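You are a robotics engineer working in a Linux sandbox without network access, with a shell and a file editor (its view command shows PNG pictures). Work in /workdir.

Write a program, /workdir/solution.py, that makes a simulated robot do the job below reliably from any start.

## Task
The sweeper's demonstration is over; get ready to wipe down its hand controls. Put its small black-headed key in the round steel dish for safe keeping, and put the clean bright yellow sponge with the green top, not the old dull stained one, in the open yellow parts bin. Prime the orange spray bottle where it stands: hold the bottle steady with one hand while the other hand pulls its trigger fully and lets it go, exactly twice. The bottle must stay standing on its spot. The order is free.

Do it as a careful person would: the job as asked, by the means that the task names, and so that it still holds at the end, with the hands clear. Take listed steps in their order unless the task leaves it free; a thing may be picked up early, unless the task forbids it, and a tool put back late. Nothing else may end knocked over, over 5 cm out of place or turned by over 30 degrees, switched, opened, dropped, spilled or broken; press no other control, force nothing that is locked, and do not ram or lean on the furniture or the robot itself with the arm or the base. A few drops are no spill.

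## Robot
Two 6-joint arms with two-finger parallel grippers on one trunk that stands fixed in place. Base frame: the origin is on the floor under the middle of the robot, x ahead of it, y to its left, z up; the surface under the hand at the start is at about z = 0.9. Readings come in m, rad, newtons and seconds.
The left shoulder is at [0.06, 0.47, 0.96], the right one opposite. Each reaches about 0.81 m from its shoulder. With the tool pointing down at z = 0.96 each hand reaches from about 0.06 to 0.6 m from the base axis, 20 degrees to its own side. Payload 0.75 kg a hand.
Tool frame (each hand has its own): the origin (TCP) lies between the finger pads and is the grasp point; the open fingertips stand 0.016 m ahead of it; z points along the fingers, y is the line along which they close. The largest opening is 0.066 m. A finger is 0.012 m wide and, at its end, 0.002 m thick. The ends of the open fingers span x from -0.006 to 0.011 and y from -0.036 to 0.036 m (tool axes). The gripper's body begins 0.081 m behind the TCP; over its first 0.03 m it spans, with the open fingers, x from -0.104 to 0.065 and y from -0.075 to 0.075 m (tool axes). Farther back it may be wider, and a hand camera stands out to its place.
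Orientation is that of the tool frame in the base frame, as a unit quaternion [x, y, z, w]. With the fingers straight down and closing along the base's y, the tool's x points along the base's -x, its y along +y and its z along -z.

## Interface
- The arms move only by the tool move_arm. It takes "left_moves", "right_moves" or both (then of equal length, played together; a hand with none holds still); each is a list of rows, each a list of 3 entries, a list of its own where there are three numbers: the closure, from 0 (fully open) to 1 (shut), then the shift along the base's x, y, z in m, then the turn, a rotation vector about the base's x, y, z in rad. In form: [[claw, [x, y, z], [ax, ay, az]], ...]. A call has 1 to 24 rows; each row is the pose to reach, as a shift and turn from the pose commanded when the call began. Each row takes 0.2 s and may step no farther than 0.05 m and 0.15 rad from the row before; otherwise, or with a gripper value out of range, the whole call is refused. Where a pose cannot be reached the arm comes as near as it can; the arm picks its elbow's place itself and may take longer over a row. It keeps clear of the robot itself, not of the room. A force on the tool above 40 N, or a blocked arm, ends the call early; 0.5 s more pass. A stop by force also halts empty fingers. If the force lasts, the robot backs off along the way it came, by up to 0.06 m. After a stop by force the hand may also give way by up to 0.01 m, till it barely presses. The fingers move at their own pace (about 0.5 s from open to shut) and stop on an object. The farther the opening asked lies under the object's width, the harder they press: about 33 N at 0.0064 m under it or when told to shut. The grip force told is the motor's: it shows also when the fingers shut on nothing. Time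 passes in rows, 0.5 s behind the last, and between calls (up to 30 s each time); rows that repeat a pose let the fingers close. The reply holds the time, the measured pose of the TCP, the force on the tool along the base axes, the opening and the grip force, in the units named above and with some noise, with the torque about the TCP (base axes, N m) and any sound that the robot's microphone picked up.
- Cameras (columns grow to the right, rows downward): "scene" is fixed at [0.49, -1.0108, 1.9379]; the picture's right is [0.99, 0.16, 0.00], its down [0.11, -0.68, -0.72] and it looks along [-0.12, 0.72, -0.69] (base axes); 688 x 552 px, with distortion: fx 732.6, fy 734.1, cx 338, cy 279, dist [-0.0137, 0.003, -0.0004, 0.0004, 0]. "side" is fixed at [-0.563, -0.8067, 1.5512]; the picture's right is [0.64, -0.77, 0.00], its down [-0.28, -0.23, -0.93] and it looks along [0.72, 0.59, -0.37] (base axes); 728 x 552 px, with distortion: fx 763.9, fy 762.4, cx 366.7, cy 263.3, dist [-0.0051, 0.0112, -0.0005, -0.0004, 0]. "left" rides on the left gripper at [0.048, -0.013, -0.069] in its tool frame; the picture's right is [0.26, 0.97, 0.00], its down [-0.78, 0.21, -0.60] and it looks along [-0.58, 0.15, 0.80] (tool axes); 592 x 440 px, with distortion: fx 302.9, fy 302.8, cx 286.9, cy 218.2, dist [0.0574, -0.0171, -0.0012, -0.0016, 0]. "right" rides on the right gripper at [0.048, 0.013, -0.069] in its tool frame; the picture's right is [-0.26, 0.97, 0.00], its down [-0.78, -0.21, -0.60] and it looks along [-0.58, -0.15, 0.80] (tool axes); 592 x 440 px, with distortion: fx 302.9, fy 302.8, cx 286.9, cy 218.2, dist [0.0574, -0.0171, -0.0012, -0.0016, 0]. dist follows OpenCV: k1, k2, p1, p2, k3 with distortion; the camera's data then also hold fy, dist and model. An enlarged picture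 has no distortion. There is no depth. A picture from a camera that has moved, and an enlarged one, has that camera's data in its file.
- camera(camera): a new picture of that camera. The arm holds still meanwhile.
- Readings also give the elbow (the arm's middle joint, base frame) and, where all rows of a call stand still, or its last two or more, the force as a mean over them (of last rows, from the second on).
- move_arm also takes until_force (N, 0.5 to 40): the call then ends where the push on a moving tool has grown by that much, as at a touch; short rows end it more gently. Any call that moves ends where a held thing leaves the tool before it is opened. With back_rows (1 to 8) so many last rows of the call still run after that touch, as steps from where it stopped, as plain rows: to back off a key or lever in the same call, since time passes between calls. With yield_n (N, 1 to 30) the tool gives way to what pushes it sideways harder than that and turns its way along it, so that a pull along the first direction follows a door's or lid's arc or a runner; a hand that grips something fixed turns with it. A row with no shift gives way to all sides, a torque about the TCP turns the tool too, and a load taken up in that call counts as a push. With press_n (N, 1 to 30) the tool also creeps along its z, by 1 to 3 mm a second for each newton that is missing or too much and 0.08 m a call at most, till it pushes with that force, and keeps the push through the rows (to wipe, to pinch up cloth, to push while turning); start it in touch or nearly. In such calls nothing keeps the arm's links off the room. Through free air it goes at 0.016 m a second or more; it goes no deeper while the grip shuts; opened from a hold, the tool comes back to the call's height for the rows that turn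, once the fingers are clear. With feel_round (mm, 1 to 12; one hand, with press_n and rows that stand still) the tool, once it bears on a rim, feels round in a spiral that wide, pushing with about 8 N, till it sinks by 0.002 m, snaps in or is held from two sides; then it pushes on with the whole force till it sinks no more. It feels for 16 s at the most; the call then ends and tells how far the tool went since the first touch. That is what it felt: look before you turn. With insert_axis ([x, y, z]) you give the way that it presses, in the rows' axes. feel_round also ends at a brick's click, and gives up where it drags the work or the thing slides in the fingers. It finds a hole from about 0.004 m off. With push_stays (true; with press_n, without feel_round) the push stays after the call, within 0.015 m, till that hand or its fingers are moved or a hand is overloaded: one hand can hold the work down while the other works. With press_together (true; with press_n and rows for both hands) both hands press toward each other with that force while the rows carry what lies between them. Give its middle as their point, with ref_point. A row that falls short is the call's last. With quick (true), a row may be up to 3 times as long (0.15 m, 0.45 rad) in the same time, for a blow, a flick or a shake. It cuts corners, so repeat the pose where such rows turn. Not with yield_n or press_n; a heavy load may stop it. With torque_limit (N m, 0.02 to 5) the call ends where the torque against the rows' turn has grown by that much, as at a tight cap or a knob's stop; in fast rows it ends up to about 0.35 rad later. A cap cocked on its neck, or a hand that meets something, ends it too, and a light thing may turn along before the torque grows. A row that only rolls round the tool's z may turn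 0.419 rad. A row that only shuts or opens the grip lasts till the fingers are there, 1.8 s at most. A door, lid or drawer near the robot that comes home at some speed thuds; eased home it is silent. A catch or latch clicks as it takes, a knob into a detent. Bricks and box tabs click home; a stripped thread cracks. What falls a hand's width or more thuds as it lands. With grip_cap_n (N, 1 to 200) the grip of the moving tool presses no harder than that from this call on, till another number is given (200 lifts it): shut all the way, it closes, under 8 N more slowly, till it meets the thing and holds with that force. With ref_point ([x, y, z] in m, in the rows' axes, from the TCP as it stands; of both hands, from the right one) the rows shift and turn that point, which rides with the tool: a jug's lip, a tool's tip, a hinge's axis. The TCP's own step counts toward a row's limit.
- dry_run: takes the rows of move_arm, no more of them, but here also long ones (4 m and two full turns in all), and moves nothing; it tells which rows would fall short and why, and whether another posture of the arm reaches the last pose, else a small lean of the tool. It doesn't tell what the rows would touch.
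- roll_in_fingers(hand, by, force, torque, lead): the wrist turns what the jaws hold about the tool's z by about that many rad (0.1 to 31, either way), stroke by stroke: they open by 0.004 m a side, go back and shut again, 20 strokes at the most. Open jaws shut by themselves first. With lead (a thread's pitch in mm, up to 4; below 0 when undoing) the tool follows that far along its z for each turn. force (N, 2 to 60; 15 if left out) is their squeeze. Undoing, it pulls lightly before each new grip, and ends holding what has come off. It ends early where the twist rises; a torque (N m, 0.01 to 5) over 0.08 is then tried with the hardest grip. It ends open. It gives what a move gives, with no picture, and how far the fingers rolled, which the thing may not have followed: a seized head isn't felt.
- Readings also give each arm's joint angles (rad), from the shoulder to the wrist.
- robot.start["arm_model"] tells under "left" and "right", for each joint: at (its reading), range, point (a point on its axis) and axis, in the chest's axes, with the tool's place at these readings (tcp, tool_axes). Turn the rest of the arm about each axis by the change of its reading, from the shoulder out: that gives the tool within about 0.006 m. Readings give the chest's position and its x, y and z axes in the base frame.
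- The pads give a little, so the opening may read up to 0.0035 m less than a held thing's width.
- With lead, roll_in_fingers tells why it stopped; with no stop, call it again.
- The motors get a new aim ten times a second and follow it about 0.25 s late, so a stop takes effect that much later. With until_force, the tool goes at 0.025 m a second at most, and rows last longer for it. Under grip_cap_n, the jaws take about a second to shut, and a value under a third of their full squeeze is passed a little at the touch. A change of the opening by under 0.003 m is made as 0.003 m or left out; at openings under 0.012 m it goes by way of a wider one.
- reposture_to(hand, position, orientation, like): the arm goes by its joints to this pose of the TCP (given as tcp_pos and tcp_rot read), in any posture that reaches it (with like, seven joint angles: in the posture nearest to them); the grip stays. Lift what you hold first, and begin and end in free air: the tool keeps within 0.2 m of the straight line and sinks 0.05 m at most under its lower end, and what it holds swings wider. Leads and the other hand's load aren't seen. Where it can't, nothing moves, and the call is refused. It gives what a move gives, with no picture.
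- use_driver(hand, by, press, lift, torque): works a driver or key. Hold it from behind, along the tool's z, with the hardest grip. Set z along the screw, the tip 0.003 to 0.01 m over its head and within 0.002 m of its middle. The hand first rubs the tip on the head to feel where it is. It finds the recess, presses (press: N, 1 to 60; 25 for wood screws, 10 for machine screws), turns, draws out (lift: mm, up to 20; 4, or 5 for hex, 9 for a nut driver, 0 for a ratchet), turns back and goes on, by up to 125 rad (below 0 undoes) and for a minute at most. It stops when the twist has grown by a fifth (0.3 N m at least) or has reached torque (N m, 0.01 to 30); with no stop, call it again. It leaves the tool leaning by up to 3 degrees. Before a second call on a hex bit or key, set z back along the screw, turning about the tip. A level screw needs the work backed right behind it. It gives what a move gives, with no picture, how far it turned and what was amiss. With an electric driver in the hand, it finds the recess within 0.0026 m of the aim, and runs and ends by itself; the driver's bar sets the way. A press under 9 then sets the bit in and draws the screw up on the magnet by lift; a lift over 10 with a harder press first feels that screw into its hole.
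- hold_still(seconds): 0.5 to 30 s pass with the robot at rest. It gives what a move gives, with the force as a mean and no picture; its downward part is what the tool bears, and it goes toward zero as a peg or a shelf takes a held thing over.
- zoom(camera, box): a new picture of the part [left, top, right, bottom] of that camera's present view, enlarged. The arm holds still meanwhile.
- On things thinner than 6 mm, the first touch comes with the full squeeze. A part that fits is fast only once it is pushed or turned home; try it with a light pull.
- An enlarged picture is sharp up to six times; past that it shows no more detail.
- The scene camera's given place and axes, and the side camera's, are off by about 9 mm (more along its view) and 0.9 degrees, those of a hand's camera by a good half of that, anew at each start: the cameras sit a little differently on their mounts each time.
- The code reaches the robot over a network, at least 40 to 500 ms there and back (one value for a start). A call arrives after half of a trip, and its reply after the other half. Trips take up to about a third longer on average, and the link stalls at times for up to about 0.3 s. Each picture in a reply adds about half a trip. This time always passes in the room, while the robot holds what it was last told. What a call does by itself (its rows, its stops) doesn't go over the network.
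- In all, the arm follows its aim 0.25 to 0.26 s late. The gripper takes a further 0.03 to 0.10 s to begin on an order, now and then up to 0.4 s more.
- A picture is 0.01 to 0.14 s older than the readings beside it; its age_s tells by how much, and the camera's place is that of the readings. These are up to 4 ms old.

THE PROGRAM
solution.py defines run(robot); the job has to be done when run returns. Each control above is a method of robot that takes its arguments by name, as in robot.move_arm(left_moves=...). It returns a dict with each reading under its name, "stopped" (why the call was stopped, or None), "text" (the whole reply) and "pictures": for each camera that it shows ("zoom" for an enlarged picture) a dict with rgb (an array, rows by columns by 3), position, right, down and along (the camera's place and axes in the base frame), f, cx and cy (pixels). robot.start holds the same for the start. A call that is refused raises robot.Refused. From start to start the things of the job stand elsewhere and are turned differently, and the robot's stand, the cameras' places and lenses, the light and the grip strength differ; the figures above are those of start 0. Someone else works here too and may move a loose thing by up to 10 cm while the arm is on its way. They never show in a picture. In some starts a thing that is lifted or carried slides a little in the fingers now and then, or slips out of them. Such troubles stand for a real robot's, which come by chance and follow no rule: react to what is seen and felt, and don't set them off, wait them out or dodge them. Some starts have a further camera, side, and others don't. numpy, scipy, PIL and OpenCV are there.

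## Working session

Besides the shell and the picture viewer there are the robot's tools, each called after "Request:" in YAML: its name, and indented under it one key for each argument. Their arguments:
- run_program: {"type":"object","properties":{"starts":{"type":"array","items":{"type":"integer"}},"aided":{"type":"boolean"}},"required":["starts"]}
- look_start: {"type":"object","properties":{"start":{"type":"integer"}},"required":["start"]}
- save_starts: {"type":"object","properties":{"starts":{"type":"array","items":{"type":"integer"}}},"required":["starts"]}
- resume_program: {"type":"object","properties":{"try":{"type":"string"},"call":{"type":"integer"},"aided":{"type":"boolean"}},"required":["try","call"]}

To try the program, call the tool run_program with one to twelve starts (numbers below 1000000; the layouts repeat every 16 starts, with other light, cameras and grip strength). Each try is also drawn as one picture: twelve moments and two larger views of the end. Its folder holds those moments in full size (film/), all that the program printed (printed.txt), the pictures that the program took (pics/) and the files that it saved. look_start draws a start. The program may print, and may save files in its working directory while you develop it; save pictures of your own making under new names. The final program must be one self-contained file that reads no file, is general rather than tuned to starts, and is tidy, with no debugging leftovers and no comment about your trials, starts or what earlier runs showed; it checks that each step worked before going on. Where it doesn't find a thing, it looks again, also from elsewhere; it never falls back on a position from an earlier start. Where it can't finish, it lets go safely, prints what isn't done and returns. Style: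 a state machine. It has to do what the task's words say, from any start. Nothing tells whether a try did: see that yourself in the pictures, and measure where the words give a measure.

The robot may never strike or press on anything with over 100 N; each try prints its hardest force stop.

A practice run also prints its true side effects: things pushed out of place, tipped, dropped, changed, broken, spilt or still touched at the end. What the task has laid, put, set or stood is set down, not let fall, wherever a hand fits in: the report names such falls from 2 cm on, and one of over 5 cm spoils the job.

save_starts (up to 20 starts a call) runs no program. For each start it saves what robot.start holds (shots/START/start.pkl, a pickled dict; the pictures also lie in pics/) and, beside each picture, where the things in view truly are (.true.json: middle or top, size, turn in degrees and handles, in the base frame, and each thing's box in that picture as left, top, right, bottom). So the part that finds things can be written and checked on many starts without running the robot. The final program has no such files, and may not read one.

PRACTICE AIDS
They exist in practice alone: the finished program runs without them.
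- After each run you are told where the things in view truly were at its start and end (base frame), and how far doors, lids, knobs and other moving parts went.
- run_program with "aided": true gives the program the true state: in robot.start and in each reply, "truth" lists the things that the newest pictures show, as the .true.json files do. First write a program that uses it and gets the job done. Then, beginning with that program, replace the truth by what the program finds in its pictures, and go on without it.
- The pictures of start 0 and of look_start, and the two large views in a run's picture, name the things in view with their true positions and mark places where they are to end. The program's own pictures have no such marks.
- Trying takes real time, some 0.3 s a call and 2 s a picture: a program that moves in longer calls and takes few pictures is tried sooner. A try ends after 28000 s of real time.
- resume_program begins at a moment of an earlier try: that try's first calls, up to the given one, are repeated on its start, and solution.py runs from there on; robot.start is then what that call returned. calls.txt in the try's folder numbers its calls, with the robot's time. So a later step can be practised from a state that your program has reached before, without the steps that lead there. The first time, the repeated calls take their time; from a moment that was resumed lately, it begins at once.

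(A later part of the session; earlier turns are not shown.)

```bash
cd /workdir && sed -n 1,420p solution.py
```

```text
"""Put the key in the steel dish and the clean sponge in the yellow bin, and prime the orange spray bottle.

Things are found by fitting their known shapes to the outlines of their colours in the pictures. The fixed
cameras give a rough map; every grasp is then steered by the hand's own camera, which is first calibrated
on the fingers that it sees. The trigger is pulled by squeezing it against the bottle's collar while the
other hand holds the neck. The job itself is the state machine in class Job.
"""
import itertools
from collections import Counter
from contextlib import suppress
from dataclasses import dataclass
from enum import Enum, auto

import cv2
import numpy as np
from scipy.linalg import block_diag
from scipy.ndimage import distance_transform_edt
from scipy.spatial import ConvexHull
from scipy.spatial.transform import Rotation

MM = 0.001
DEG = np.pi / 180
UP = np.array([0.0, 0.0, 1.0])
FAR = 0.05
TABLE_Z = 0.9
WORK_ZONE = ((0.2, 0.8), (-0.65, 0.65))


# ---------------------------------------------------------------- geometry

def turn(vector):
    return Rotation.from_rotvec(vector).as_matrix()


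def turn_vector(matrix):
    return Rotation.from_matrix(matrix).as_rotvec()


def about(axis, angle):
    """Rotations about the x, y or z axis (0, 1, 2) by one angle or an array of them."""
    angle = np.asarray(angle, float)
    i, j = (axis + 1) % 3, (axis + 2) % 3
    matrix = np.zeros(angle.shape + (3, 3))
    matrix[..., axis, axis] = 1
    matrix[..., i, i] = matrix[..., j, j] = np.cos(angle)
    matrix[..., j, i] = np.sin(angle)
    matrix[..., i, j] = -np.sin(angle)
    return matrix


def frame(rotation=np.eye(3), origin=(0, 0, 0)):
    rotation, origin = np.asarray(rotation), np.asarray(origin)
    pose = np.zeros(np.broadcast_shapes(rotation.shape[:-2], origin.shape[:-1]) + (4, 4))
    pose[..., :3, :3], pose[..., :3, 3], pose[..., 3, 3] = rotation, origin, 1
    return pose


def inverse(pose):
    back = np.swapaxes(pose[..., :3, :3], -1, -2)
    return frame(back, -(back @ pose[..., :3, 3:])[..., 0])


def moved(pose, change):
    """The pose after a shift, and a turn about its own origin, in the outer axes."""
    return frame(turn(change[3:]) @ pose[:3, :3], pose[:3, 3] + change[:3])


def gap(pose, other):
    """The shift and the turn that lead from one pose to another."""
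    return np.concatenate([other[:3, 3] - pose[:3, 3], turn_vector(other[:3, :3] @ pose[:3, :3].T)])


def alike(poses, pose):
    """Which of the poses lie within about 15 degrees and 6 cm of the one."""
    return abs((poses - pose) * [1, 1, 1, 4]).max((-1, -2)) < 0.25


def carry(pose, points):
    """Points (n, 3) given in the frame of each pose, in the outer frame."""
    return points @ np.swapaxes(pose[..., :3, :3], -1, -2) + pose[..., None, :3, 3]


def shifted(pose, shift):
    return frame(pose[..., :3, :3], pose[..., :3, 3] + shift)


def backed(pose, distance):
    """A tool pose drawn back along its fingers."""
    return shifted(pose, -distance * pose[..., :3, 2])


def standing(spot):
    """The frame of a thing on the table at spot = (x, y, yaw); three more numbers raise it and lean it."""
    rise, *lean = spot[3:] if len(spot) > 3 else (0, 0, 0)
    return frame(turn([*lean, 0]) @ about(2, spot[2]), [spot[0], spot[1], TABLE_Z + rise])


def motion_at(point):
    """How a small shift and turn about the origin move a thing at the point: x, y, yaw, rise and leans."""
    matrix = np.eye(6)
    matrix[:3, 3:] = np.cross(np.eye(3), point).T
    return matrix[[0, 1, 5, 2, 3, 4]]


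def turns_about(points, axes):
    """Small turns about axes through points, as columns of a shift and a turn about the origin."""
    return np.vstack([np.cross(points, axes).T, np.transpose(axes)])


def wrap(angle, period=2 * np.pi):
    return (angle + period / 2) % period - period / 2


def ramp(value, zero, one):
    return np.clip((value - zero) / (one - zero), 0, 1)


def degrees(first, last, step):
    return np.arange(first, last + 1, step) * DEG


def grid(*axes):
    """All combinations of the given values, as one array for each axis."""
    return [a.ravel() for a in np.meshgrid(*axes, indexing='ij')]


# ---------------------------------------------------------------- solids: lists of convex parts, given in mm

def box(xs, ys, zs):
    return MM * np.array(list(itertools.product(xs, ys, zs)), float)


def oval(half_x, half_y, z, squareness=2.0):
    angle = np.linspace(0, 2 * np.pi, 32, endpoint=False)
    unit = np.column_stack([np.cos(angle), np.sin(angle)])
    rim = np.sign(unit) * abs(unit) ** (2 / squareness) * [half_x, half_y]
    return MM * np.column_stack([rim, np.full(len(rim), z)])


def drum(radius, low, high):
    return np.vstack([oval(radius, radius, low), oval(radius, radius, high)])


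def slab(profile, half_width):
    """A side profile of (x, z) corners, with a width along y."""
    return np.vstack([box([x], (-half_width, half_width), [z]) for x, z in profile])


def plate(half_profile, low, high):
    """A top view of (x, y) corners, mirrored in y, with a height."""
    return np.vstack([box([x], (-y, y), (low, high)) for x, y in half_profile])


def rounded(half_x, half_y, radius, low, high):
    arc = np.linspace(0, np.pi / 2, 5)
    corners = [(side * (half_x - radius + radius * np.cos(a)), half_y - radius + radius * np.sin(a))
               for side in (-1, 1) for a in arc]
    return plate(corners, low, high)


def posed(pose, parts):
    return [carry(pose, part) for part in parts]


def skin(parts, spacing):
    """Points spread over the surface of a solid."""
    points = []
    for part in parts:
        for corners in part[ConvexHull(part).simplices]:
            n = int(np.linalg.norm(corners - np.roll(corners, 1, 0), axis=1).max() / spacing * 1.5) + 1
            a, b = grid(np.arange(n + 1), np.arange(n + 1))
            points.append(np.column_stack([a, b, n - a - b])[a + b <= n] / n @ corners)
    points = np.vstack([np.vstack(parts)] + points)
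    return points[np.unique(np.round(points / spacing), axis=0, return_index=True)[1]]


class Field:
    """The signed distance to a solid, looked up in a grid."""

    def __init__(self, parts, cell):
        corners = np.vstack(parts)
        self.cell, self.low = cell, corners.min(0) - FAR
        self.size = np.ceil((corners.max(0) + FAR - self.low) / cell).astype(int)
        inside = np.zeros(self.size, bool)
        for part in parts:
            first = ((part.min(0) - self.low) / cell).astype(int) - 1
            last = ((part.max(0) - self.low) / cell).astype(int) + 2
            index = np.column_stack(grid(*map(np.arange, first, last)))
            for plane in ConvexHull(part).equations:
                index = index[(self.low + index * cell) @ plane[:3] + plane[3] < cell / 2]
            inside[tuple(index.T)] = True
        self.distance = (cell * (distance_transform_edt(~inside) - distance_transform_edt(inside))).astype(np.float32)

    def nearest(self, pose, points):
        """The least distance of each row of points from the solid at the pose; FAR at the most."""
        index = ((points - pose[:3, 3]) @ pose[:3, :3] - self.low) / self.cell + 0.5
        near = ((index >= 0) & (index < self.size)).all(-1)
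        distances = np.full(near.shape, FAR)
        distances[near] = self.distance[tuple(index[near].astype(int).T)]
        return np.minimum(distances.min(-1), FAR)


# ---------------------------------------------------------------- the arms: kinematics and shape

SHOULDER = {'left': np.array([0.06, 0.47, 0.96]), 'right': np.array([0.06, -0.47, 0.96])}
JOINT_SIGNS = {'left': np.array([-1, 1, 1, -1, 1, -1]), 'right': np.ones(6)}
UPPER_ARM = np.array([0.05955, 0.0, 0.3])
FOREARM = 0.3
WRIST_TO_TCP = 0.1997
TOOL_AXES = np.array([[0.0, 0, 1], [0, 1, 0], [-1, 0, 0]])
JOINT_LOW = np.array([-2.0, -1.6, 0.4, -2.5, 0.13, -2.95])
JOINT_HIGH = np.array([2.0, 1.18, 2.9, 2.5, 2.15, 2.95])
REST = np.array([0.0, -0.45, 1.45, 0.0, 1.75, 0.0])
FULL_OPENING = 0.066
FINGERTIP, FINGER_TAPER = np.array([0.0025, 0.0, 0.016]), 15 * DEG


def tool_turn(azimuth, dip, roll=0.0):
    """The fingers point along the azimuth, dipped below level; with no roll they close level."""
    return about(2, azimuth) @ about(1, dip) @ about(0, roll) @ TOOL_AXES


def forward(side, joints):
    """The frames of the tool and of the forearm."""
    waist, shoulder, elbow, roll, pitch, spin = np.moveaxis(joints, -1, 0)
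    elbow_at = SHOULDER[side] + about(2, waist) @ about(1, shoulder) @ UPPER_ARM
    forearm = about(2, waist) @ about(1, shoulder + elbow - np.pi / 2)
    tool = forearm @ about(0, roll) @ about(1, pitch) @ about(0, spin) @ TOOL_AXES
    tcp = elbow_at + FOREARM * forearm[..., 0] + WRIST_TO_TCP * tool[..., 2]
    return frame(tool, tcp), frame(forearm, elbow_at)


def joint_motions(side, joints):
    """How each joint moves the tool, as columns of a shift and a turn about the origin."""
    tool, forearm = forward(side, joints)
    wrist, across, along = backed(tool, WRIST_TO_TCP)[:3, 3], forearm[:3, 1], forearm[:3, 0]
    axes = [UP, across, across, along, turn(joints[3] * along) @ across, tool[:3, 2]]
    return turns_about([SHOULDER[side], SHOULDER[side], forearm[:3, 3], wrist, wrist, wrist], axes)


def solve(side, tool):
    """The joints (elbow up, wrist bent forward) for tool poses; out of reach, the elbow comes out straight."""
    wrist = tool[..., :3, 3] - WRIST_TO_TCP * tool[..., :3, 2] - SHOULDER[side]
    reach, upper = np.linalg.norm(wrist, axis=-1), np.linalg.norm(UPPER_ARM)
    rise = np.arcsin(wrist[..., 2] / reach)
    at_shoulder = np.arccos(np.clip((upper ** 2 + reach ** 2 - FOREARM ** 2) / (2 * upper * reach), -1, 1))
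    at_wrist = np.arccos(np.clip((FOREARM ** 2 + reach ** 2 - upper ** 2) / (2 * FOREARM * reach), -1, 1))
    waist = np.arctan2(wrist[..., 1], wrist[..., 0])
    shoulder = np.pi / 2 - rise - at_shoulder - np.arctan2(UPPER_ARM[0], UPPER_ARM[2])
    forearm = about(2, waist) @ about(1, at_wrist - rise)
    m = np.swapaxes(forearm, -1, -2) @ tool[..., :3, :3] @ TOOL_AXES.T
    return np.stack([waist, shoulder, at_wrist - rise + np.pi / 2 - shoulder,
                     np.arctan2(m[..., 1, 0], -m[..., 2, 0]), np.arccos(np.clip(m[..., 0, 0], -1, 1)),
                     np.arctan2(m[..., 0, 1], m[..., 0, 2])], -1)


def spare(joints):
    """The radians left to the nearest joint limit."""
    return np.minimum(joints - JOINT_LOW, JOINT_HIGH - joints).min(-1)


def awkwardness(joints):
    """The cost of a posture. With the elbow near straight, the joints' friction passes for a great force;
    with the wrist near straight, small moves take wide turns."""
    return (4 * np.maximum(0.25 - spare(joints), 0) + 40 * np.maximum(1.08 - joints[..., 2], 0) ** 3
            + 4 * np.maximum(0.5 - joints[..., 4], 0) + 0.04 * abs(joints - REST)[..., 3:].sum(-1))


def tip_at(turns, x, y, z):
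    """Tool poses with these turns and the middle between the fingertips at these places."""
    return frame(turns, np.stack(np.broadcast_arrays(x, y, z), -1) - turns @ FINGERTIP)


FINGER_END = np.vstack([box((-2.4, 7.3), (0.3, 2), [16]), box((-15.2, 15.2), (3.7, 17.9), [-21.6])])
FINGER_MIDDLE = np.vstack([FINGER_END[4:], box((-27, 24), (6, 32), [-53])])
FINGER_ROOT = np.vstack([FINGER_MIDDLE[4:], box((-22, 22), (1, 33), [-62]), box((-20, 20), (1, 30), [-80])])
HAND_BODY = [box((-24, 24), (-75, 75), (-106, -79)),
             box((-30, 30), (-32, 32), (-140, -106)),
             slab([(-61, -110), (-98, -92), (-108, -118), (-72, -138)], 22),
             box((-62, -30), (-14, 14), (-138, -116)),
             slab([(24, -90), (44, -80), (54, -68), (67, -81), (55, -95), (24, -98)], 24),
             drum(36, -220, -140)]
FOREARM_BODY = [box((0, 300), (-30, 30), (-25, 35))]


def fingers(opening, sections=(FINGER_END, FINGER_MIDDLE, FINGER_ROOT)):
    return [(part + [0, opening / 2, 0]) * [1, side, 1] for side in (1, -1) for part in sections]


def finger_skin(opening):
    points = FINGER_SKIN + [0, opening / 2, 0]
    return np.vstack([points, points * [1, -1, 1]])


FINGER_SKIN = skin([FINGER_END, FINGER_MIDDLE, FINGER_ROOT], 8 * MM)
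HAND_SKIN = np.vstack([skin(HAND_BODY[:-1], 8 * MM), skin(HAND_BODY[-1:], 20 * MM)])
FOREARM_SKIN = skin(FOREARM_BODY, 30 * MM)
ARM_FIELDS = (Field(HAND_BODY + fingers(0.04), 4 * MM), Field(FOREARM_BODY, 8 * MM))


# ---------------------------------------------------------------- pictures

def camera_frame(picture):
    axes = np.column_stack([picture['right'], picture['down'], picture['along']])
    return frame(Rotation.from_matrix(axes).as_matrix(), picture['position'])


class View:
    """A picture freed of distortion, with its camera's frame and what is in doubt about that frame."""

    def __init__(self, picture, camera=None):
        self.camera, self.f, self.centre = camera, picture['f'], np.array([picture['cx'], picture['cy']])
        rgb = np.ascontiguousarray(picture['rgb'])
        self.size = np.array(rgb.shape[1::-1])
        if picture.get('dist') is not None:
            lens = np.array([[self.f, 0, self.centre[0]], [0, picture.get('fy', self.f), self.centre[1]], [0, 0, 1]])
            pinhole = lens.copy()
            pinhole[1, 1] = self.f
            maps = cv2.initUndistortRectifyMap(lens, np.asarray(picture['dist'], float), None, pinhole,
                                               rgb.shape[1::-1], cv2.CV_32FC1)
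            rgb = cv2.remap(rgb, *maps, cv2.INTER_LINEAR, borderMode=cv2.BORDER_REPLICATE)
        self.rgb = cv2.GaussianBlur(rgb.astype(np.float32) + 1, (0, 0), 0.8)
        self.pose = self.given = camera_frame(picture)
        self.slopes = None      # how the camera's errors move it
        self.doubt = None       # the covariance of that motion
        self.blocked = np.zeros(rgb.shape[:2], np.uint8)
        self.colours = {}

    def local(self, points):
        return (points - self.pose[:3, 3]) @ self.pose[:3, :3]

    def project(self, points):
        local = self.local(points)
        return self.centre + self.f * local[..., :2] / np.maximum(local[..., 2:], 0.01)

    def gradient(self, points, normals):
        """The shift in pixels along each normal for a metre's shift of its point."""
        local = self.local(points)
        slope = np.column_stack([normals, -(normals * local[:, :2]).sum(1) / local[:, 2]])
        return self.f / local[:, 2:] * slope @ self.pose[:3, :3].T

    def span(self, shape, place):
        """About how many pixels the shape measures when it stands at the place."""
        return shape.extent * self.f / np.linalg.norm(self.local(np.append(place[:2], TABLE_Z + shape.middle)))

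    def on_level(self, pixel, z):
        """Where the pixel's ray comes down to the height z; None if it doesn't."""
        ray = self.pose[:3, :3] @ np.append((pixel - self.centre) / self.f, 1)
        length = (z - self.pose[2, 3]) / ray[2]
        return self.pose[:3, 3] + length * ray if length > 0 else None

    def shows(self, points):
        pixels = self.project(points)
        index = np.clip(pixels, 0, self.size - 1).astype(int)
        within = ((pixels > 4) & (pixels < self.size - 5)).all(-1) & (self.local(points)[..., 2] > 0.02)
        return within & (self.blocked[index[..., 1], index[..., 0]] == 0)

    def clearest_ray(self):
        """The direction that is farthest from all that is blocked, and from the picture's border."""
        room = distance_transform_edt(np.pad(self.blocked == 0, 1))[1:-1, 1:-1]
        pixel = np.unravel_index(room.argmax(), room.shape)[::-1]
        ray = self.pose[:3, :3] @ np.append(pixel - self.centre, self.f)
        return ray / np.linalg.norm(ray)

    def stamp(self, parts, covers=()):
        """The silhouette of a solid, less that of its covers."""
        mask = np.zeros_like(self.blocked)
        for value, solid in ((1, parts), (0, covers)):
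            for part in solid:
                if self.local(part)[:, 2].min() > 0.005:
                    fill(mask, self.project(part), value)
        return mask

    def block(self, parts, rim=5):
        """Marks what a solid hides."""
        self.blocked |= cv2.dilate(self.stamp(parts), np.ones((2 * rim + 1, 2 * rim + 1), np.uint8))

    def colour(self, test):
        if test not in self.colours:
            self.colours[test] = test(*np.moveaxis(self.rgb, -1, 0)).astype(np.float32)
        return self.colours[test]


def fill(image, pixels, value=1):
    hull = cv2.convexHull(np.clip(pixels, -4000, 4000).astype(np.float32))
    cv2.fillConvexPoly(image, np.rint(hull * 8).astype(np.int32), value, shift=3)


def sample(image, pixels):
    pixels = pixels.astype(np.float32)
    return cv2.remap(image, pixels[..., 0], pixels[..., 1], cv2.INTER_LINEAR, borderMode=cv2.BORDER_REPLICATE)


def saturation(r, g, b):
    high, low = np.maximum(np.maximum(r, g), b), np.minimum(np.minimum(r, g), b)
    return (high - low) / (high + low + 20)


def wood(r, g, b):
    return (abs(g / r - 0.78) < 0.1) & (abs(b / g - 0.7) < 0.13) & (r > 60)


def of_wood(values, r, g, b, usual):
    """The median of the values over the table top's pixels."""
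    top = wood(r, g, b)
    return np.median(values[top]) if top.mean() > 0.03 else usual


def orange(r, g, b):
    """Glossy orange, with its pink glints."""
    body = ramp(g / r, 0.67, 0.57) * ramp(g / r, 0.2, 0.28) * ramp(b / r, 0.5, 0.38) * ramp(r, 25, 50)
    hue = (g - b) / np.maximum(r - b, 1)
    return np.maximum(body, ramp(hue, 0.34, 0.26) * ramp(r - g, 12, 19) * ramp(b / r, 0.3, 0.4) * ramp(r, 70, 100))


def yellow(r, g, b):
    """Yellow plastic, from its shadows to its pale glare."""
    hue = ramp(g / r, 0.62, 0.7) * ramp(g / r, 1.05, 0.95)
    return hue * ramp(1.3 * g / r - b / g, 0.39, 0.49) * ramp(b / g, 0.76, 0.68) * ramp(r, 30, 50)
```

```bash
cd /workdir && cat tr.sh; sed -n 1,140p runs/041_start92/trace.txt | cut -c1-190
```

```text
#!/bin/bash
# tr.sh run from to : trace lines between two call numbers (fixtures seen by fixed cameras left out)
awk -v a=$2 -v b=$3 '/^  #/{n=substr($1,2)+0; fx=($3=="scene"||$3=="side")} /^==/{fx=0} n>=a && n<=b && !(fx && /^ +\(?(bin|dish|bottle)\?? / && !/GATED|NEW|, [0-9]+\]/)' runs/$1/trace.txt | grep -v "other bottle" | cut -c1-${4:-150}
== SURVEY NoneType at call 0, 0 s
     bottle NEW 0.94 1.00 419 [0.0 0.0 0.0|0.0 0.0 0.0] at 0.623 0.001 -118 chi [0]
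     bin NEW 0.83 0.96 749 [0.0 -0.0 0.0|0.0 0.0 0.0] at 0.499 -0.377 -69 chi [0]
     dish NEW 0.93 1.00 190 [0.0 0.0 0.0|0.0 0.0 0.0] at 0.599 0.310 -0 chi [0]
     other bottle NEW 0.69 0.38 124 [0.0 -0.0 0.0|0.0 0.0 0.0] at 0.732 -0.434 17 chi [0]
     sponge NEW 0.99 1.00 248 [0.0 -0.0 -0.0|0.0 0.0 0.0] at 0.596 -0.134 168 chi [0]
     bin 0.88 0.83 1055 [-12.5 6.2 3.2|-0.0 -0.4 -179.0] at 0.485 -0.371 112 chi [1]
     other bottle 0.79 0.61 280 [1.9 1.9 0.0|-0.0 -0.1 2.5] at 0.727 -0.429 19 chi [0]
     sponge 0.95 0.55 154 [-3.0 -3.0 0.1|0.0 0.1 -0.5] at 0.586 -0.134 168 chi [0]
     bottle 0.77 1.00 329 [-2.0 -1.9 0.2|-0.0 -0.0 1.5] at 0.617 0.001 -114 chi [0]
     dish 0.91 0.58 90 [-2.6 3.0 -0.1|-0.0 0.0 0.0] at 0.587 0.317 -0 chi [0]
== CALIBRATE NoneType at call 0, 0 s
  #1 l 2 rows tcp [0.3   0.47  1.158] w 30.0 g 0 F 3 q [-0.   -0.34  1.58  0.    1.9  -0.  ]  
  #2 camera left
  #3 l 2 rows tcp [0.3   0.47  1.158] w 66.1 g 0 F 3 q [-0.   -0.34  1.58  0.    1.9  -0.  ]  
  #4 camera left
     mount support 0.97
     (dish? 0.91 0.20 62 in sight 0.38)
  #5 r 2 rows tcp [ 0.3   -0.469  1.158] w 30.0 g 0 F 2 q [ 0.   -0.34  1.58  0.    1.9   0.  ]  
  #6 camera right
  #7 r 2 rows tcp [ 0.3   -0.47   1.158] w 66.1 g 0 F 5 q [ 0.   -0.34  1.58  0.    1.9   0.  ]  
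  #8 camera right
     mount support 1.00
     bin 0.87 0.67 780 [-2.4 10.1 -4.5|-0.3 1.6 178.8] at 0.490 -0.365 110 chi [2]
     other bottle 0.71 0.69 221 [4.0 -1.0 1.0|-0.0 -0.1 -1.3] at 0.735 -0.427 17 chi [0]
== CHOOSE NoneType at call 8, 6 s
== FIND KeyErrand at call 8, 6 s
     plan left cost 0.31 own 0.23 clear [50.] q [-0.24  0.25  1.1  -0.18  1.5  -1.55] 0.0s
  #9 l 13 rows tcp [0.521 0.323 1.112] w 66.1 g 0 F 20 q [-0.23  0.26  1.1  -0.18  1.5  -1.54]  
  #10 camera scene
     other bottle 0.64 0.60 179 [0.6 0.0 0.1|-0.1 0.0 -0.2] at 0.731 -0.426 17 chi [0]
     bottle 0.95 1.00 429 [0.3 0.1 0.2|0.0 -0.1 -0.1] at 0.621 0.008 -115 chi [0]
     bin 0.89 0.90 752 [1.3 -1.0 1.4|-0.1 -0.0 -0.1] at 0.495 -0.370 -69 chi [0]
     sponge 0.99 1.00 246 [0.0 0.3 -0.7|-0.1 -0.1 0.1] at 0.591 -0.126 168 chi [0]
     dish 0.86 1.00 173 [1.0 -1.2 1.8|0.2 0.1 0.4] at 0.592 0.321 -0 chi [0]
  #11 camera left
     dish 0.90 0.97 507 [-15.2 -8.5 4.4|-1.2 0.0 0.7] at 0.577 0.312 0 chi [0]
  #12 camera left
     inside False
  #13 camera scene
     other bottle 0.64 0.60 179 [0.3 -0.0 0.1|-0.1 0.0 -0.1] at 0.729 -0.425 17 chi [0]
     bottle 0.95 1.00 433 [0.2 0.1 0.1|0.0 -0.1 0.1] at 0.618 0.008 -114 chi [0]
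     bin 0.90 0.90 762 [0.7 -0.7 0.9|-0.0 -0.0 -0.0] at 0.493 -0.370 -68 chi [0]
     sponge 0.99 1.00 246 [0.1 0.1 -0.5|-0.0 -0.1 0.1] at 0.589 -0.126 168 chi [0]
     dish 0.86 1.00 173 [0.8 -0.4 1.3|0.2 0.1 0.0] at 0.589 0.321 -0 chi [0]
  #14 zoom scene
  #15 zoom scene
  #16 zoom scene
  #17 camera side
     bin 0.88 0.83 1060 [-0.0 -0.6 0.8|-0.1 -0.2 -179.8] at 0.492 -0.370 112 chi [0]
     other bottle 0.79 0.62 280 [-0.4 0.4 -0.1|-0.0 -0.0 1.5] at 0.728 -0.425 19 chi [0]
     sponge 0.94 0.56 154 [-0.2 -1.0 0.0|0.0 0.1 -0.7] at 0.588 -0.127 168 chi [0]
     bottle 0.78 1.00 333 [0.0 -0.3 0.2|-0.0 0.0 0.4] at 0.618 0.007 -114 chi [0]
     dish 0.88 0.75 112 [-0.4 2.0 0.4|0.1 -0.0 0.2] at 0.588 0.322 0 chi [0]
  #18 zoom side
     plan left cost 0.22 own 0.14 clear [50.] q [-0.36 -0.29  1.39 -0.16  1.73 -1.68] 0.0s
  #19 l 8 rows tcp [0.32  0.333 1.218] w 66.1 g 0 F 14 q [-0.37 -0.3   1.38 -0.17  1.75 -1.7 ]  
  #20 camera scene
     other bottle 0.64 0.60 179 [0.2 -0.0 0.0|-0.1 0.0 -0.4] at 0.729 -0.425 17 chi [0]
     bottle 0.95 1.00 433 [0.0 0.1 0.0|-0.0 -0.1 -0.0] at 0.618 0.008 -114 chi [0]
     bin 0.91 0.89 762 [0.5 -0.6 0.8|-0.0 -0.0 -0.0] at 0.493 -0.370 -68 chi [0]
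     sponge 0.99 1.00 248 [0.2 0.1 -0.4|-0.0 -0.1 0.1] at 0.589 -0.126 168 chi [0]
     dish 0.85 1.00 171 [0.6 -0.3 1.0|0.1 0.1 0.1] at 0.588 0.320 -0 chi [0]
  #21 camera left
     dish 0.97 0.74 259 [-8.1 -10.2 -0.5|-0.3 0.2 0.2] at 0.580 0.310 -0 chi [2]
  #22 zoom left
  #23 zoom left
     plan left cost 0.20 own 0.13 clear [50.] q [-0.77 -0.06  1.15 -0.16  1.73 -1.67] 0.0s
  #24 l 6 rows tcp [0.291 0.195 1.215] w 66.1 g 0 F 18 q [-0.76 -0.08  1.17 -0.22  1.76 -1.64]  
  #25 camera scene
     other bottle 0.62 0.60 172 [0.3 0.0 0.0|-0.1 0.0 -0.3] at 0.729 -0.424 17 chi [0]
     bottle 0.95 1.00 433 [0.1 0.0 -0.0|-0.0 -0.0 -0.0] at 0.619 0.009 -114 chi [0]
     bin 0.90 0.89 753 [0.4 -0.5 0.6|-0.0 -0.0 -0.1] at 0.493 -0.368 -69 chi [0]
     sponge 0.99 1.00 248 [0.2 0.1 -0.4|-0.0 -0.1 0.1] at 0.589 -0.125 168 chi [0]
     dish 0.85 1.00 171 [0.4 -0.2 0.9|0.1 0.1 -0.6] at 0.589 0.322 -0 chi [0]
  #26 camera left
     bottle 0.81 0.28 235 [6.1 3.1 -4.6|0.3 0.2 -0.3] at 0.625 0.012 -114 chi [1]
     dish 0.98 1.00 262 [-1.0 -2.9 0.3|0.1 -0.1 -0.3] at 0.588 0.317 -0 chi [0]
     (sponge? 0.42 0.25 46 in sight 0.25)
  #27 zoom left
     key NEW 0.83 1.00 239 [0.0 0.0 -0.0|0.0 0.0 0.0] at 0.474 0.211 -90 chi [1]
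     plan left cost 0.21 own 0.15 clear [50.] q [-0.5   0.31  1.37 -0.16  1.39 -0.95] 0.0s
  #28 l 10 rows tcp [0.443 0.218 1.003] w 66.1 g 0 F 7 q [-0.49  0.31  1.36 -0.2   1.42 -0.93]  
  #29 camera scene
     other bottle 0.62 0.60 172 [0.4 -0.0 0.0|-0.1 0.0 -0.2] at 0.729 -0.425 17 chi [0]
     bottle 0.95 1.00 434 [-0.2 -0.2 -0.1|-0.0 -0.0 0.2] at 0.618 0.008 -114 chi [0]
     bin 0.91 0.89 758 [0.4 -0.5 0.5|-0.0 -0.0 -0.0] at 0.493 -0.370 -68 chi [0]
     sponge 0.99 1.00 248 [0.2 0.0 -0.4|-0.0 -0.1 0.1] at 0.589 -0.126 168 chi [0]
     dish 0.87 1.00 176 [0.3 0.9 0.8|0.1 0.1 -0.2] at 0.588 0.320 -0 chi [0]
     (key? None in sight 1.00)
  #30 camera left
     key 0.98 1.00 225 [3.4 3.1 -1.6|0.0 -0.0 1.6] at 0.477 0.214 -89 chi [1]
     dish 0.91 1.00 474 [-0.1 0.7 -0.3|-0.6 0.3 -0.2] at 0.587 0.320 0 chi [1]
     plan left cost 0.07 own 0.01 clear [50. 50. 50. 49. 44.] q [-0.56  0.4   1.32 -0.    1.3   1.  ] 0.1s
== PICK KeyErrand at call 30, 20 s
  #31 l 2 rows tcp [0.444 0.219 1.001] w 44.1 g 0 F 4 q [-0.49  0.31  1.36 -0.2   1.42 -0.92]  
  #32 l 10 rows tcp [0.46  0.213 0.988] w 44.1 g 0 F 12 q [-0.52  0.36  1.33 -0.14  1.38  0.11]  
  #33 camera scene
     other bottle 0.61 0.60 172 [0.3 -0.1 0.0|-0.1 0.0 -0.1] at 0.729 -0.424 17 chi [0]
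     bottle 0.94 1.00 430 [-0.1 -0.3 -0.1|-0.0 -0.0 0.2] at 0.618 0.008 -114 chi [0]
     bin 0.89 0.91 753 [0.3 -0.4 0.4|-0.0 -0.0 -0.1] at 0.493 -0.369 -68 chi [0]
     sponge 0.99 1.00 248 [0.3 -0.0 -0.3|-0.0 -0.1 0.1] at 0.589 -0.126 169 chi [0]
     dish 0.84 1.00 170 [0.1 0.8 0.8|0.1 0.1 -0.3] at 0.588 0.321 -0 chi [0]
     (key? None in sight 1.00)
  #34 l 9 rows tcp [0.471 0.212 0.972] w 44.1 g 0 F 11 q [-0.54  0.4   1.32 -0.06  1.34  1.02]  
  #35 camera scene
     other bottle 0.62 0.60 173 [0.3 -0.0 0.0|-0.1 0.0 -0.2] at 0.729 -0.424 17 chi [0]
     bottle 0.95 1.00 434 [-0.1 -0.2 -0.1|-0.0 -0.0 0.2] at 0.618 0.008 -114 chi [0]
     bin 0.89 0.91 754 [0.3 -0.4 0.4|-0.0 -0.0 -0.1] at 0.493 -0.369 -68 chi [0]
     sponge 0.99 1.00 248 [0.3 -0.0 -0.3|-0.0 -0.1 0.1] at 0.589 -0.126 168 chi [0]
     dish 0.83 1.00 168 [0.1 0.7 0.7|0.1 0.1 -0.2] at 0.588 0.321 -0 chi [0]
     (key? None in sight 1.00)
  #36 camera left
     key 0.96 1.00 273 [-1.0 -1.2 1.0|0.0 0.0 -0.2] at 0.473 0.211 -90 chi [0]
     (dish? 0.93 0.02 130 in sight 0.12)
     (sponge? None in sight 1.00)
     bin 0.85 0.26 228 [1.8 4.6 -0.4|-0.0 0.1 -0.0] at 0.494 -0.364 -68 chi [0]
  #37 l 4 rows tcp [0.471 0.211 0.933] w 44.1 g 0 F 20 q [-0.54  0.48  1.32 -0.06  1.33  1.03]  
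     settle miss (tool) [-0.7 -1.1 -1.2]
  #38 camera left
     (key? None in sight 1.00)
     key 0.62 0.86 197 [54.9 20.4 -1.9|-0.1 0.1 14.9] at 0.529 0.232 -75 chi [783, 0]
!! setback
== RECOVER KeyErrand at call 38, 29 s
  #39 l 2 rows tcp [0.471 0.21  0.933] w 66.1 g 0 F 13 q [-0.54  0.48  1.32 -0.06  1.33  1.03]  
  #40 l 3 rows tcp [0.471 0.21  0.983] w 66.1 g 0 F 8 q [-0.54  0.38  1.31 -0.05  1.34  1.03]  
== CHOOSE KeyErrand at call 40, 31 s
== FIND KeyErrand at call 40, 31 s
     plan left cost 0.33 own 0.24 clear [50.] q [-0.4   0.14  1.31  0.32  1.28  1.42] 0.0s
  #41 l 7 rows tcp [0.518 0.341 1.112] w 66.1 g 0 F 8 q [-0.38  0.13  1.3   0.25  1.31  1.45]  
  #42 camera scene
     other bottle 0.61 0.61 173 [-0.1 -0.1 0.0|-0.1 0.0 -0.2] at 0.729 -0.424 17 chi [0]
     bottle 0.95 1.00 437 [-0.0 -0.2 -0.1|-0.0 -0.0 0.2] at 0.618 0.008 -114 chi [0]
     bin 0.89 0.91 754 [0.2 -0.4 0.3|-0.0 -0.0 -0.1] at 0.493 -0.370 -68 chi [0]
     sponge 0.99 1.00 248 [0.3 -0.1 -0.3|-0.0 -0.1 0.1] at 0.589 -0.126 169 chi [0]
     (key? None in sight 1.00)
     dish 0.84 1.00 170 [0.1 0.7 0.6|0.1 0.1 -0.2] at 0.588 0.320 -0 chi [0]
  #43 camera left
     dish 0.90 0.89 453 [-2.8 2.6 4.3|-0.0 -0.1 -0.1] at 0.585 0.322 -0 chi [1]
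     key 0.94 1.00 118 [-0.7 -1.0 0.6|-0.0 0.0 -2.0] at 0.527 0.231 -77 chi [1]
```

```bash
cd /workdir && ./tr.sh 041_start92 43 104 170
```

```text
  #43 camera left
     dish 0.90 0.89 453 [-2.8 2.6 4.3|-0.0 -0.1 -0.1] at 0.585 0.322 -0 chi [1]
     key 0.94 1.00 118 [-0.7 -1.0 0.6|-0.0 0.0 -2.0] at 0.527 0.231 -77 chi [1]
     bottle 0.84 0.50 305 [-0.4 0.3 -1.1|0.0 0.2 2.9] at 0.617 0.008 -111 chi [1]
     sponge 0.72 0.62 140 [1.2 -0.8 -0.9|0.2 0.0 0.2] at 0.589 -0.127 169 chi [0]
  #44 camera left
     inside False
     plan left cost 0.22 own 0.13 clear [50.] q [-0.57  0.36  1.31  0.21  1.19  1.45] 0.1s
  #45 l 6 rows tcp [0.509 0.234 1.004] w 66.1 g 0 F 7 q [-0.54  0.35  1.32  0.16  1.23  1.47]  
  #46 camera scene
     sponge 0.99 1.00 248 [0.2 -0.0 -0.3|-0.0 -0.1 0.0] at 0.588 -0.127 169 chi [0]
     (key? None in sight 1.00)
  #47 camera left
     dish 0.85 0.12 230 [0.4 -1.6 -0.6|0.0 0.1 -0.0] at 0.587 0.317 0 chi [0]
     key 0.97 1.00 230 [0.4 1.1 -0.3|0.0 0.0 -0.7] at 0.528 0.232 -76 chi [0]
     (sponge? None in sight 0.53)
     plan left cost 1.60 own 0.92 clear [28. 22. 22. 18. 20.] q [-0.58  0.67  0.88  0.24  1.63  1.06] 0.4s
== PICK KeyErrand at call 47, 36 s
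  #48 l 2 rows tcp [0.509 0.234 1.001] w 44.1 g 0 F 4 q [-0.55  0.35  1.32  0.16  1.22  1.47]  
  #49 l 5 rows tcp [0.524 0.228 0.975] w 44.1 g 0 F 28 q [-0.55  0.68  0.85  0.19  1.68  1.09]  
  #50 camera scene
     sponge 0.99 1.00 248 [0.2 -0.1 -0.3|-0.0 -0.1 0.0] at 0.588 -0.127 169 chi [0]
     (key? None in sight 1.00)
  #51 camera left
     dish 0.96 0.19 360 [2.6 -1.1 -2.4|0.0 0.2 -0.1] at 0.590 0.318 0 chi [0]
     key 0.95 1.00 259 [0.3 0.7 0.4|0.0 0.0 -0.3] at 0.528 0.232 -76 chi [0]
  #52 l 4 rows tcp [0.524 0.228 0.93 ] w 44.1 g 0 F 6 q [-0.55  0.76  0.86  0.19  1.66  1.09]  
     settle miss (tool) [ 0.8  0.  -1.9]
  #53 camera left
     key 0.95 1.00 342 [0.4 0.2 -0.6|0.0 -0.0 0.0] at 0.528 0.232 -76 chi [0]
     dish 0.98 0.06 295 [1.1 -0.2 -0.1|0.0 0.0 -0.2] at 0.588 0.319 0 chi [0]
  #54 l 4 rows tcp [0.523 0.228 0.917] w 44.1 g 0 F 25 q [-0.55  0.78  0.85  0.18  1.67  1.09]  
  #55 l 2 rows tcp [0.524 0.227 0.916] w 25.5 g 6 F 5 q [-0.55  0.79  0.85  0.18  1.66  1.09]  
  #56 l 2 rows tcp [0.524 0.227 0.916] w 25.1 g 25 F 9 q [-0.55  0.79  0.85  0.18  1.66  1.09]  
  #57 l 5 rows tcp [0.526 0.226 0.96 ] w 0.0 g 19 F 3 q [-0.55  0.71  0.84  0.19  1.67  1.09]  stopped in row 5 (left hand): the held thing left the tool; the commanded p
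!! setback
== RECOVER KeyErrand at call 57, 48 s
  #58 l 2 rows tcp [0.526 0.226 0.959] w 66.1 g 0 F 11 q [-0.55  0.71  0.84  0.19  1.67  1.09]  
  #59 l 2 rows tcp [0.525 0.227 0.988] w 66.1 g 0 F 13 q [-0.55  0.65  0.84  0.19  1.67  1.09]  
== CHOOSE KeyErrand at call 59, 50 s
== FIND KeyErrand at call 59, 50 s
     plan left cost 0.33 own 0.24 clear [50.] q [-0.4   0.14  1.29  0.32  1.29  1.42] 0.0s
  #60 l 7 rows tcp [0.518 0.34  1.114] w 66.1 g 0 F 20 q [-0.38  0.14  1.28  0.26  1.33  1.45]  
  #61 camera scene
     sponge 0.99 1.00 248 [0.2 -0.0 -0.3|-0.0 -0.1 0.0] at 0.588 -0.127 169 chi [0]
  #62 camera left
     dish 0.90 0.89 443 [-2.7 2.0 4.2|-0.1 -0.1 -0.3] at 0.584 0.321 -0 chi [1]
     bottle 0.83 0.49 300 [0.6 -1.4 -1.1|0.1 0.1 1.6] at 0.618 0.006 -112 chi [0]
     sponge 0.72 0.62 135 [1.6 -2.7 -0.7|0.2 0.0 -0.2] at 0.590 -0.130 168 chi [0]
  #63 camera left
     inside False
  #64 camera scene
     sponge 0.99 1.00 248 [0.2 0.0 -0.3|-0.0 -0.1 0.1] at 0.588 -0.127 169 chi [0]
  #65 zoom scene
  #66 zoom scene
  #67 zoom scene
  #68 camera side
     sponge 0.95 0.56 156 [-0.2 -1.0 0.0|0.0 0.1 -0.8] at 0.588 -0.128 168 chi [0]
  #69 zoom side
     plan left cost 0.30 own 0.22 clear [50.] q [-0.59 -0.06  1.22  0.3   1.55  1.53] 0.0s
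  #70 l 5 rows tcp [0.417 0.305 1.207] w 66.1 g 0 F 8 q [-0.55 -0.07  1.23  0.24  1.57  1.56]  
  #71 camera scene
     sponge 0.99 1.00 248 [0.1 0.0 -0.3|-0.0 -0.1 0.1] at 0.588 -0.127 169 chi [0]
  #72 camera left
     dish 0.99 0.61 266 [-3.5 -1.5 1.7|0.0 -0.1 -0.2] at 0.583 0.317 -0 chi [1]
     bottle 0.81 0.41 175 [-0.5 1.3 -1.6|-0.0 0.2 2.2] at 0.616 0.008 -111 chi [1]
     sponge 0.90 0.82 162 [0.2 0.0 -1.9|0.3 0.2 -0.5] at 0.588 -0.127 168 chi [1]
     bin 0.92 0.86 489 [0.4 1.3 1.1|-0.3 -0.1 -179.9] at 0.492 -0.369 112 chi [0]
  #73 zoom left
     key NEW 0.82 1.00 235 [0.0 0.0 -0.0|0.0 0.0 0.0] at 0.536 0.231 -93 chi [0]
     plan left cost 0.25 own 0.16 clear [50.] q [-0.57  0.38  1.27  0.21  1.21  1.45] 0.0s
  #74 l 9 rows tcp [0.516 0.231 1.003] w 66.1 g 0 F 5 q [-0.54  0.38  1.26  0.15  1.26  1.48]  
  #75 camera scene
     sponge 0.99 1.00 248 [0.2 0.0 -0.3|-0.0 -0.1 0.0] at 0.588 -0.127 169 chi [0]
     (key? None in sight 1.00)
  #76 camera left
     dish 0.94 0.11 250 [0.9 -0.5 -0.8|0.0 0.0 -0.1] at 0.587 0.318 -0 chi [0]
     key 0.96 1.00 235 [-0.4 2.5 -0.1|0.0 -0.0 0.2] at 0.536 0.234 -93 chi [0]
     (sponge? None in sight 0.61)
     plan left cost 1.04 own 0.84 clear [30. 22. 22. 21. 21.] q [-0.53  0.6   0.98  0.14  1.48  1.39] 0.2s
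== PICK KeyErrand at call 76, 60 s
  #77 l 2 rows tcp [0.516 0.23  1.002] w 44.1 g 0 F 6 q [-0.54  0.38  1.26  0.15  1.26  1.48]  
  #78 l 3 rows tcp [0.532 0.231 0.974] w 44.1 g 0 F 24 q [-0.5   0.6   0.98  0.08  1.51  1.43]  
  #79 camera scene
     sponge 0.99 1.00 248 [0.2 0.0 -0.3|-0.0 -0.1 0.0] at 0.588 -0.127 169 chi [0]
     (key? None in sight 1.00)
  #80 camera left
     dish 0.96 0.11 395 [1.6 -0.7 -1.2|0.0 0.1 -0.1] at 0.588 0.318 -0 chi [0]
     key 0.95 1.00 268 [0.2 0.8 0.5|0.0 0.0 -0.2] at 0.536 0.234 -93 chi [0]
  #81 l 4 rows tcp [0.532 0.23  0.934] w 44.1 g 0 F 23 q [-0.5   0.69  0.96  0.08  1.53  1.42]  
     settle miss (tool) [ 0.4 -1.   0.1]
  #82 camera left
     (dish? 0.00 0.03 390 in sight 0.19)
     key 0.95 1.00 328 [-0.1 0.4 -0.9|0.0 -0.0 -0.1] at 0.535 0.233 -93 chi [0]
  #83 l 5 rows tcp [0.529 0.232 0.916] w 44.1 g 0 F 10 q [-0.5   0.7   0.98  0.08  1.51  1.42]  
  #84 l 2 rows tcp [0.531 0.232 0.916] w 28.1 g 7 F 15 q [-0.5   0.7   0.98  0.08  1.51  1.42]  
  #85 l 2 rows tcp [0.531 0.232 0.916] w 27.7 g 24 F 10 q [-0.5   0.7   0.98  0.08  1.51  1.42]  
  #86 l 5 rows tcp [0.53  0.232 0.954] w 27.7 g 24 F 9 q [-0.5   0.63  0.98  0.08  1.52  1.42]  
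== CARRY KeyErrand at call 86, 71 s
  #87 l 2 rows tcp [0.531 0.233 0.981] w 27.7 g 24 F 13 q [-0.5   0.58  0.98  0.08  1.52  1.43]  
  #88 camera scene
     sponge 0.99 1.00 248 [0.2 0.0 -0.3|-0.0 -0.1 0.1] at 0.588 -0.127 169 chi [0]
     plan left cost 0.22 own 0.08 clear [50. 50. 50. 47. 41. 34. 28.] q [-0.32  0.54  0.98  0.12  1.41  2.07] 0.1s
  #89 l 8 rows tcp [0.585 0.325 0.975] w 27.7 g 24 F 21 q [-0.29  0.61  0.95  0.05  1.46  2.1 ]  
  #90 camera scene
     sponge 0.99 1.00 248 [0.2 -0.0 -0.3|-0.0 -0.1 0.0] at 0.588 -0.127 169 chi [0]
  #91 camera left
     dish 0.98 0.41 520 [2.5 2.4 2.0|-0.1 -0.1 -0.1] at 0.589 0.321 -0 chi [0]
== SET_DOWN KeyErrand at call 91, 75 s
  #92 l 3 rows tcp [0.585 0.331 0.942] w 27.7 g 24 F 4 q [-0.28  0.66  0.97  0.07  1.44  2.12]  
  #93 l 3 rows tcp [0.587 0.329 0.934] w 27.7 g 24 F 26 q [-0.29  0.69  0.95  0.07  1.46  2.11]  
     settle miss (tool) [-0.8 -1.5  1.8]
  #94 l 2 rows tcp [0.587 0.328 0.935] w 43.7 g 0 F 23 q [-0.29  0.69  0.95  0.06  1.46  2.11]  
  #95 l 4 rows tcp [0.587 0.329 1.001] w 43.7 g 0 F 8 q [-0.28  0.57  0.94  0.06  1.46  2.11]  
  #96 l 2 rows tcp [0.588 0.328 1.005] w 65.7 g 0 F 26 q [-0.28  0.56  0.94  0.06  1.46  2.11]  
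== FIND KeyErrand at call 96, 81 s
     plan left cost 0.34 own 0.25 clear [50.] q [-0.4   0.15  1.28  0.32  1.3   1.43] 0.0s
  #97 l 6 rows tcp [0.518 0.346 1.112] w 65.7 g 0 F 21 q [-0.37  0.15  1.27  0.26  1.35  1.47]  
  #98 camera scene
     sponge 0.99 1.00 248 [0.2 -0.0 -0.3|-0.0 -0.1 0.0] at 0.588 -0.127 169 chi [0]
  #99 camera left
     dish 0.92 0.89 448 [-3.9 0.5 3.3|-0.1 -0.1 -0.1] at 0.583 0.319 -0 chi [0]
     bottle 0.84 0.47 285 [-1.2 -0.8 -1.5|0.1 -0.0 1.2] at 0.615 0.006 -112 chi [0]
     sponge 0.68 0.59 128 [1.3 -2.5 -0.5|0.1 0.0 -0.2] at 0.589 -0.130 168 chi [0]
  #100 camera left
     inside True
== CHOOSE KeyErrand at call 100, 83 s
  #101 l 10 rows tcp [0.42 0.43 1.19] w 65.7 g 0 F 13 q [-0.17 -0.16  1.35  0.1   1.59  0.71]  
  #102 camera scene
     sponge 0.99 1.00 248 [0.2 -0.0 -0.3|-0.0 -0.1 0.0] at 0.588 -0.127 169 chi [0]
  #103 l 9 rows tcp [0.304 0.466 1.235] w 65.7 g 0 F 13 q [ 0.01 -0.45  1.44 -0.04  1.8   0.02]  
  #104 camera scene
     sponge 0.99 1.00 248 [0.2 -0.0 -0.2|-0.0 -0.1 0.0] at 0.588 -0.127 169 chi [0]
== FIND SpongeErrand at call 104, 89 s
     plan right cost 0.34 own 0.30 clear [50.] q [ 0.07 -0.07  1.15  0.03  1.89 -0.67] 0.0s
```

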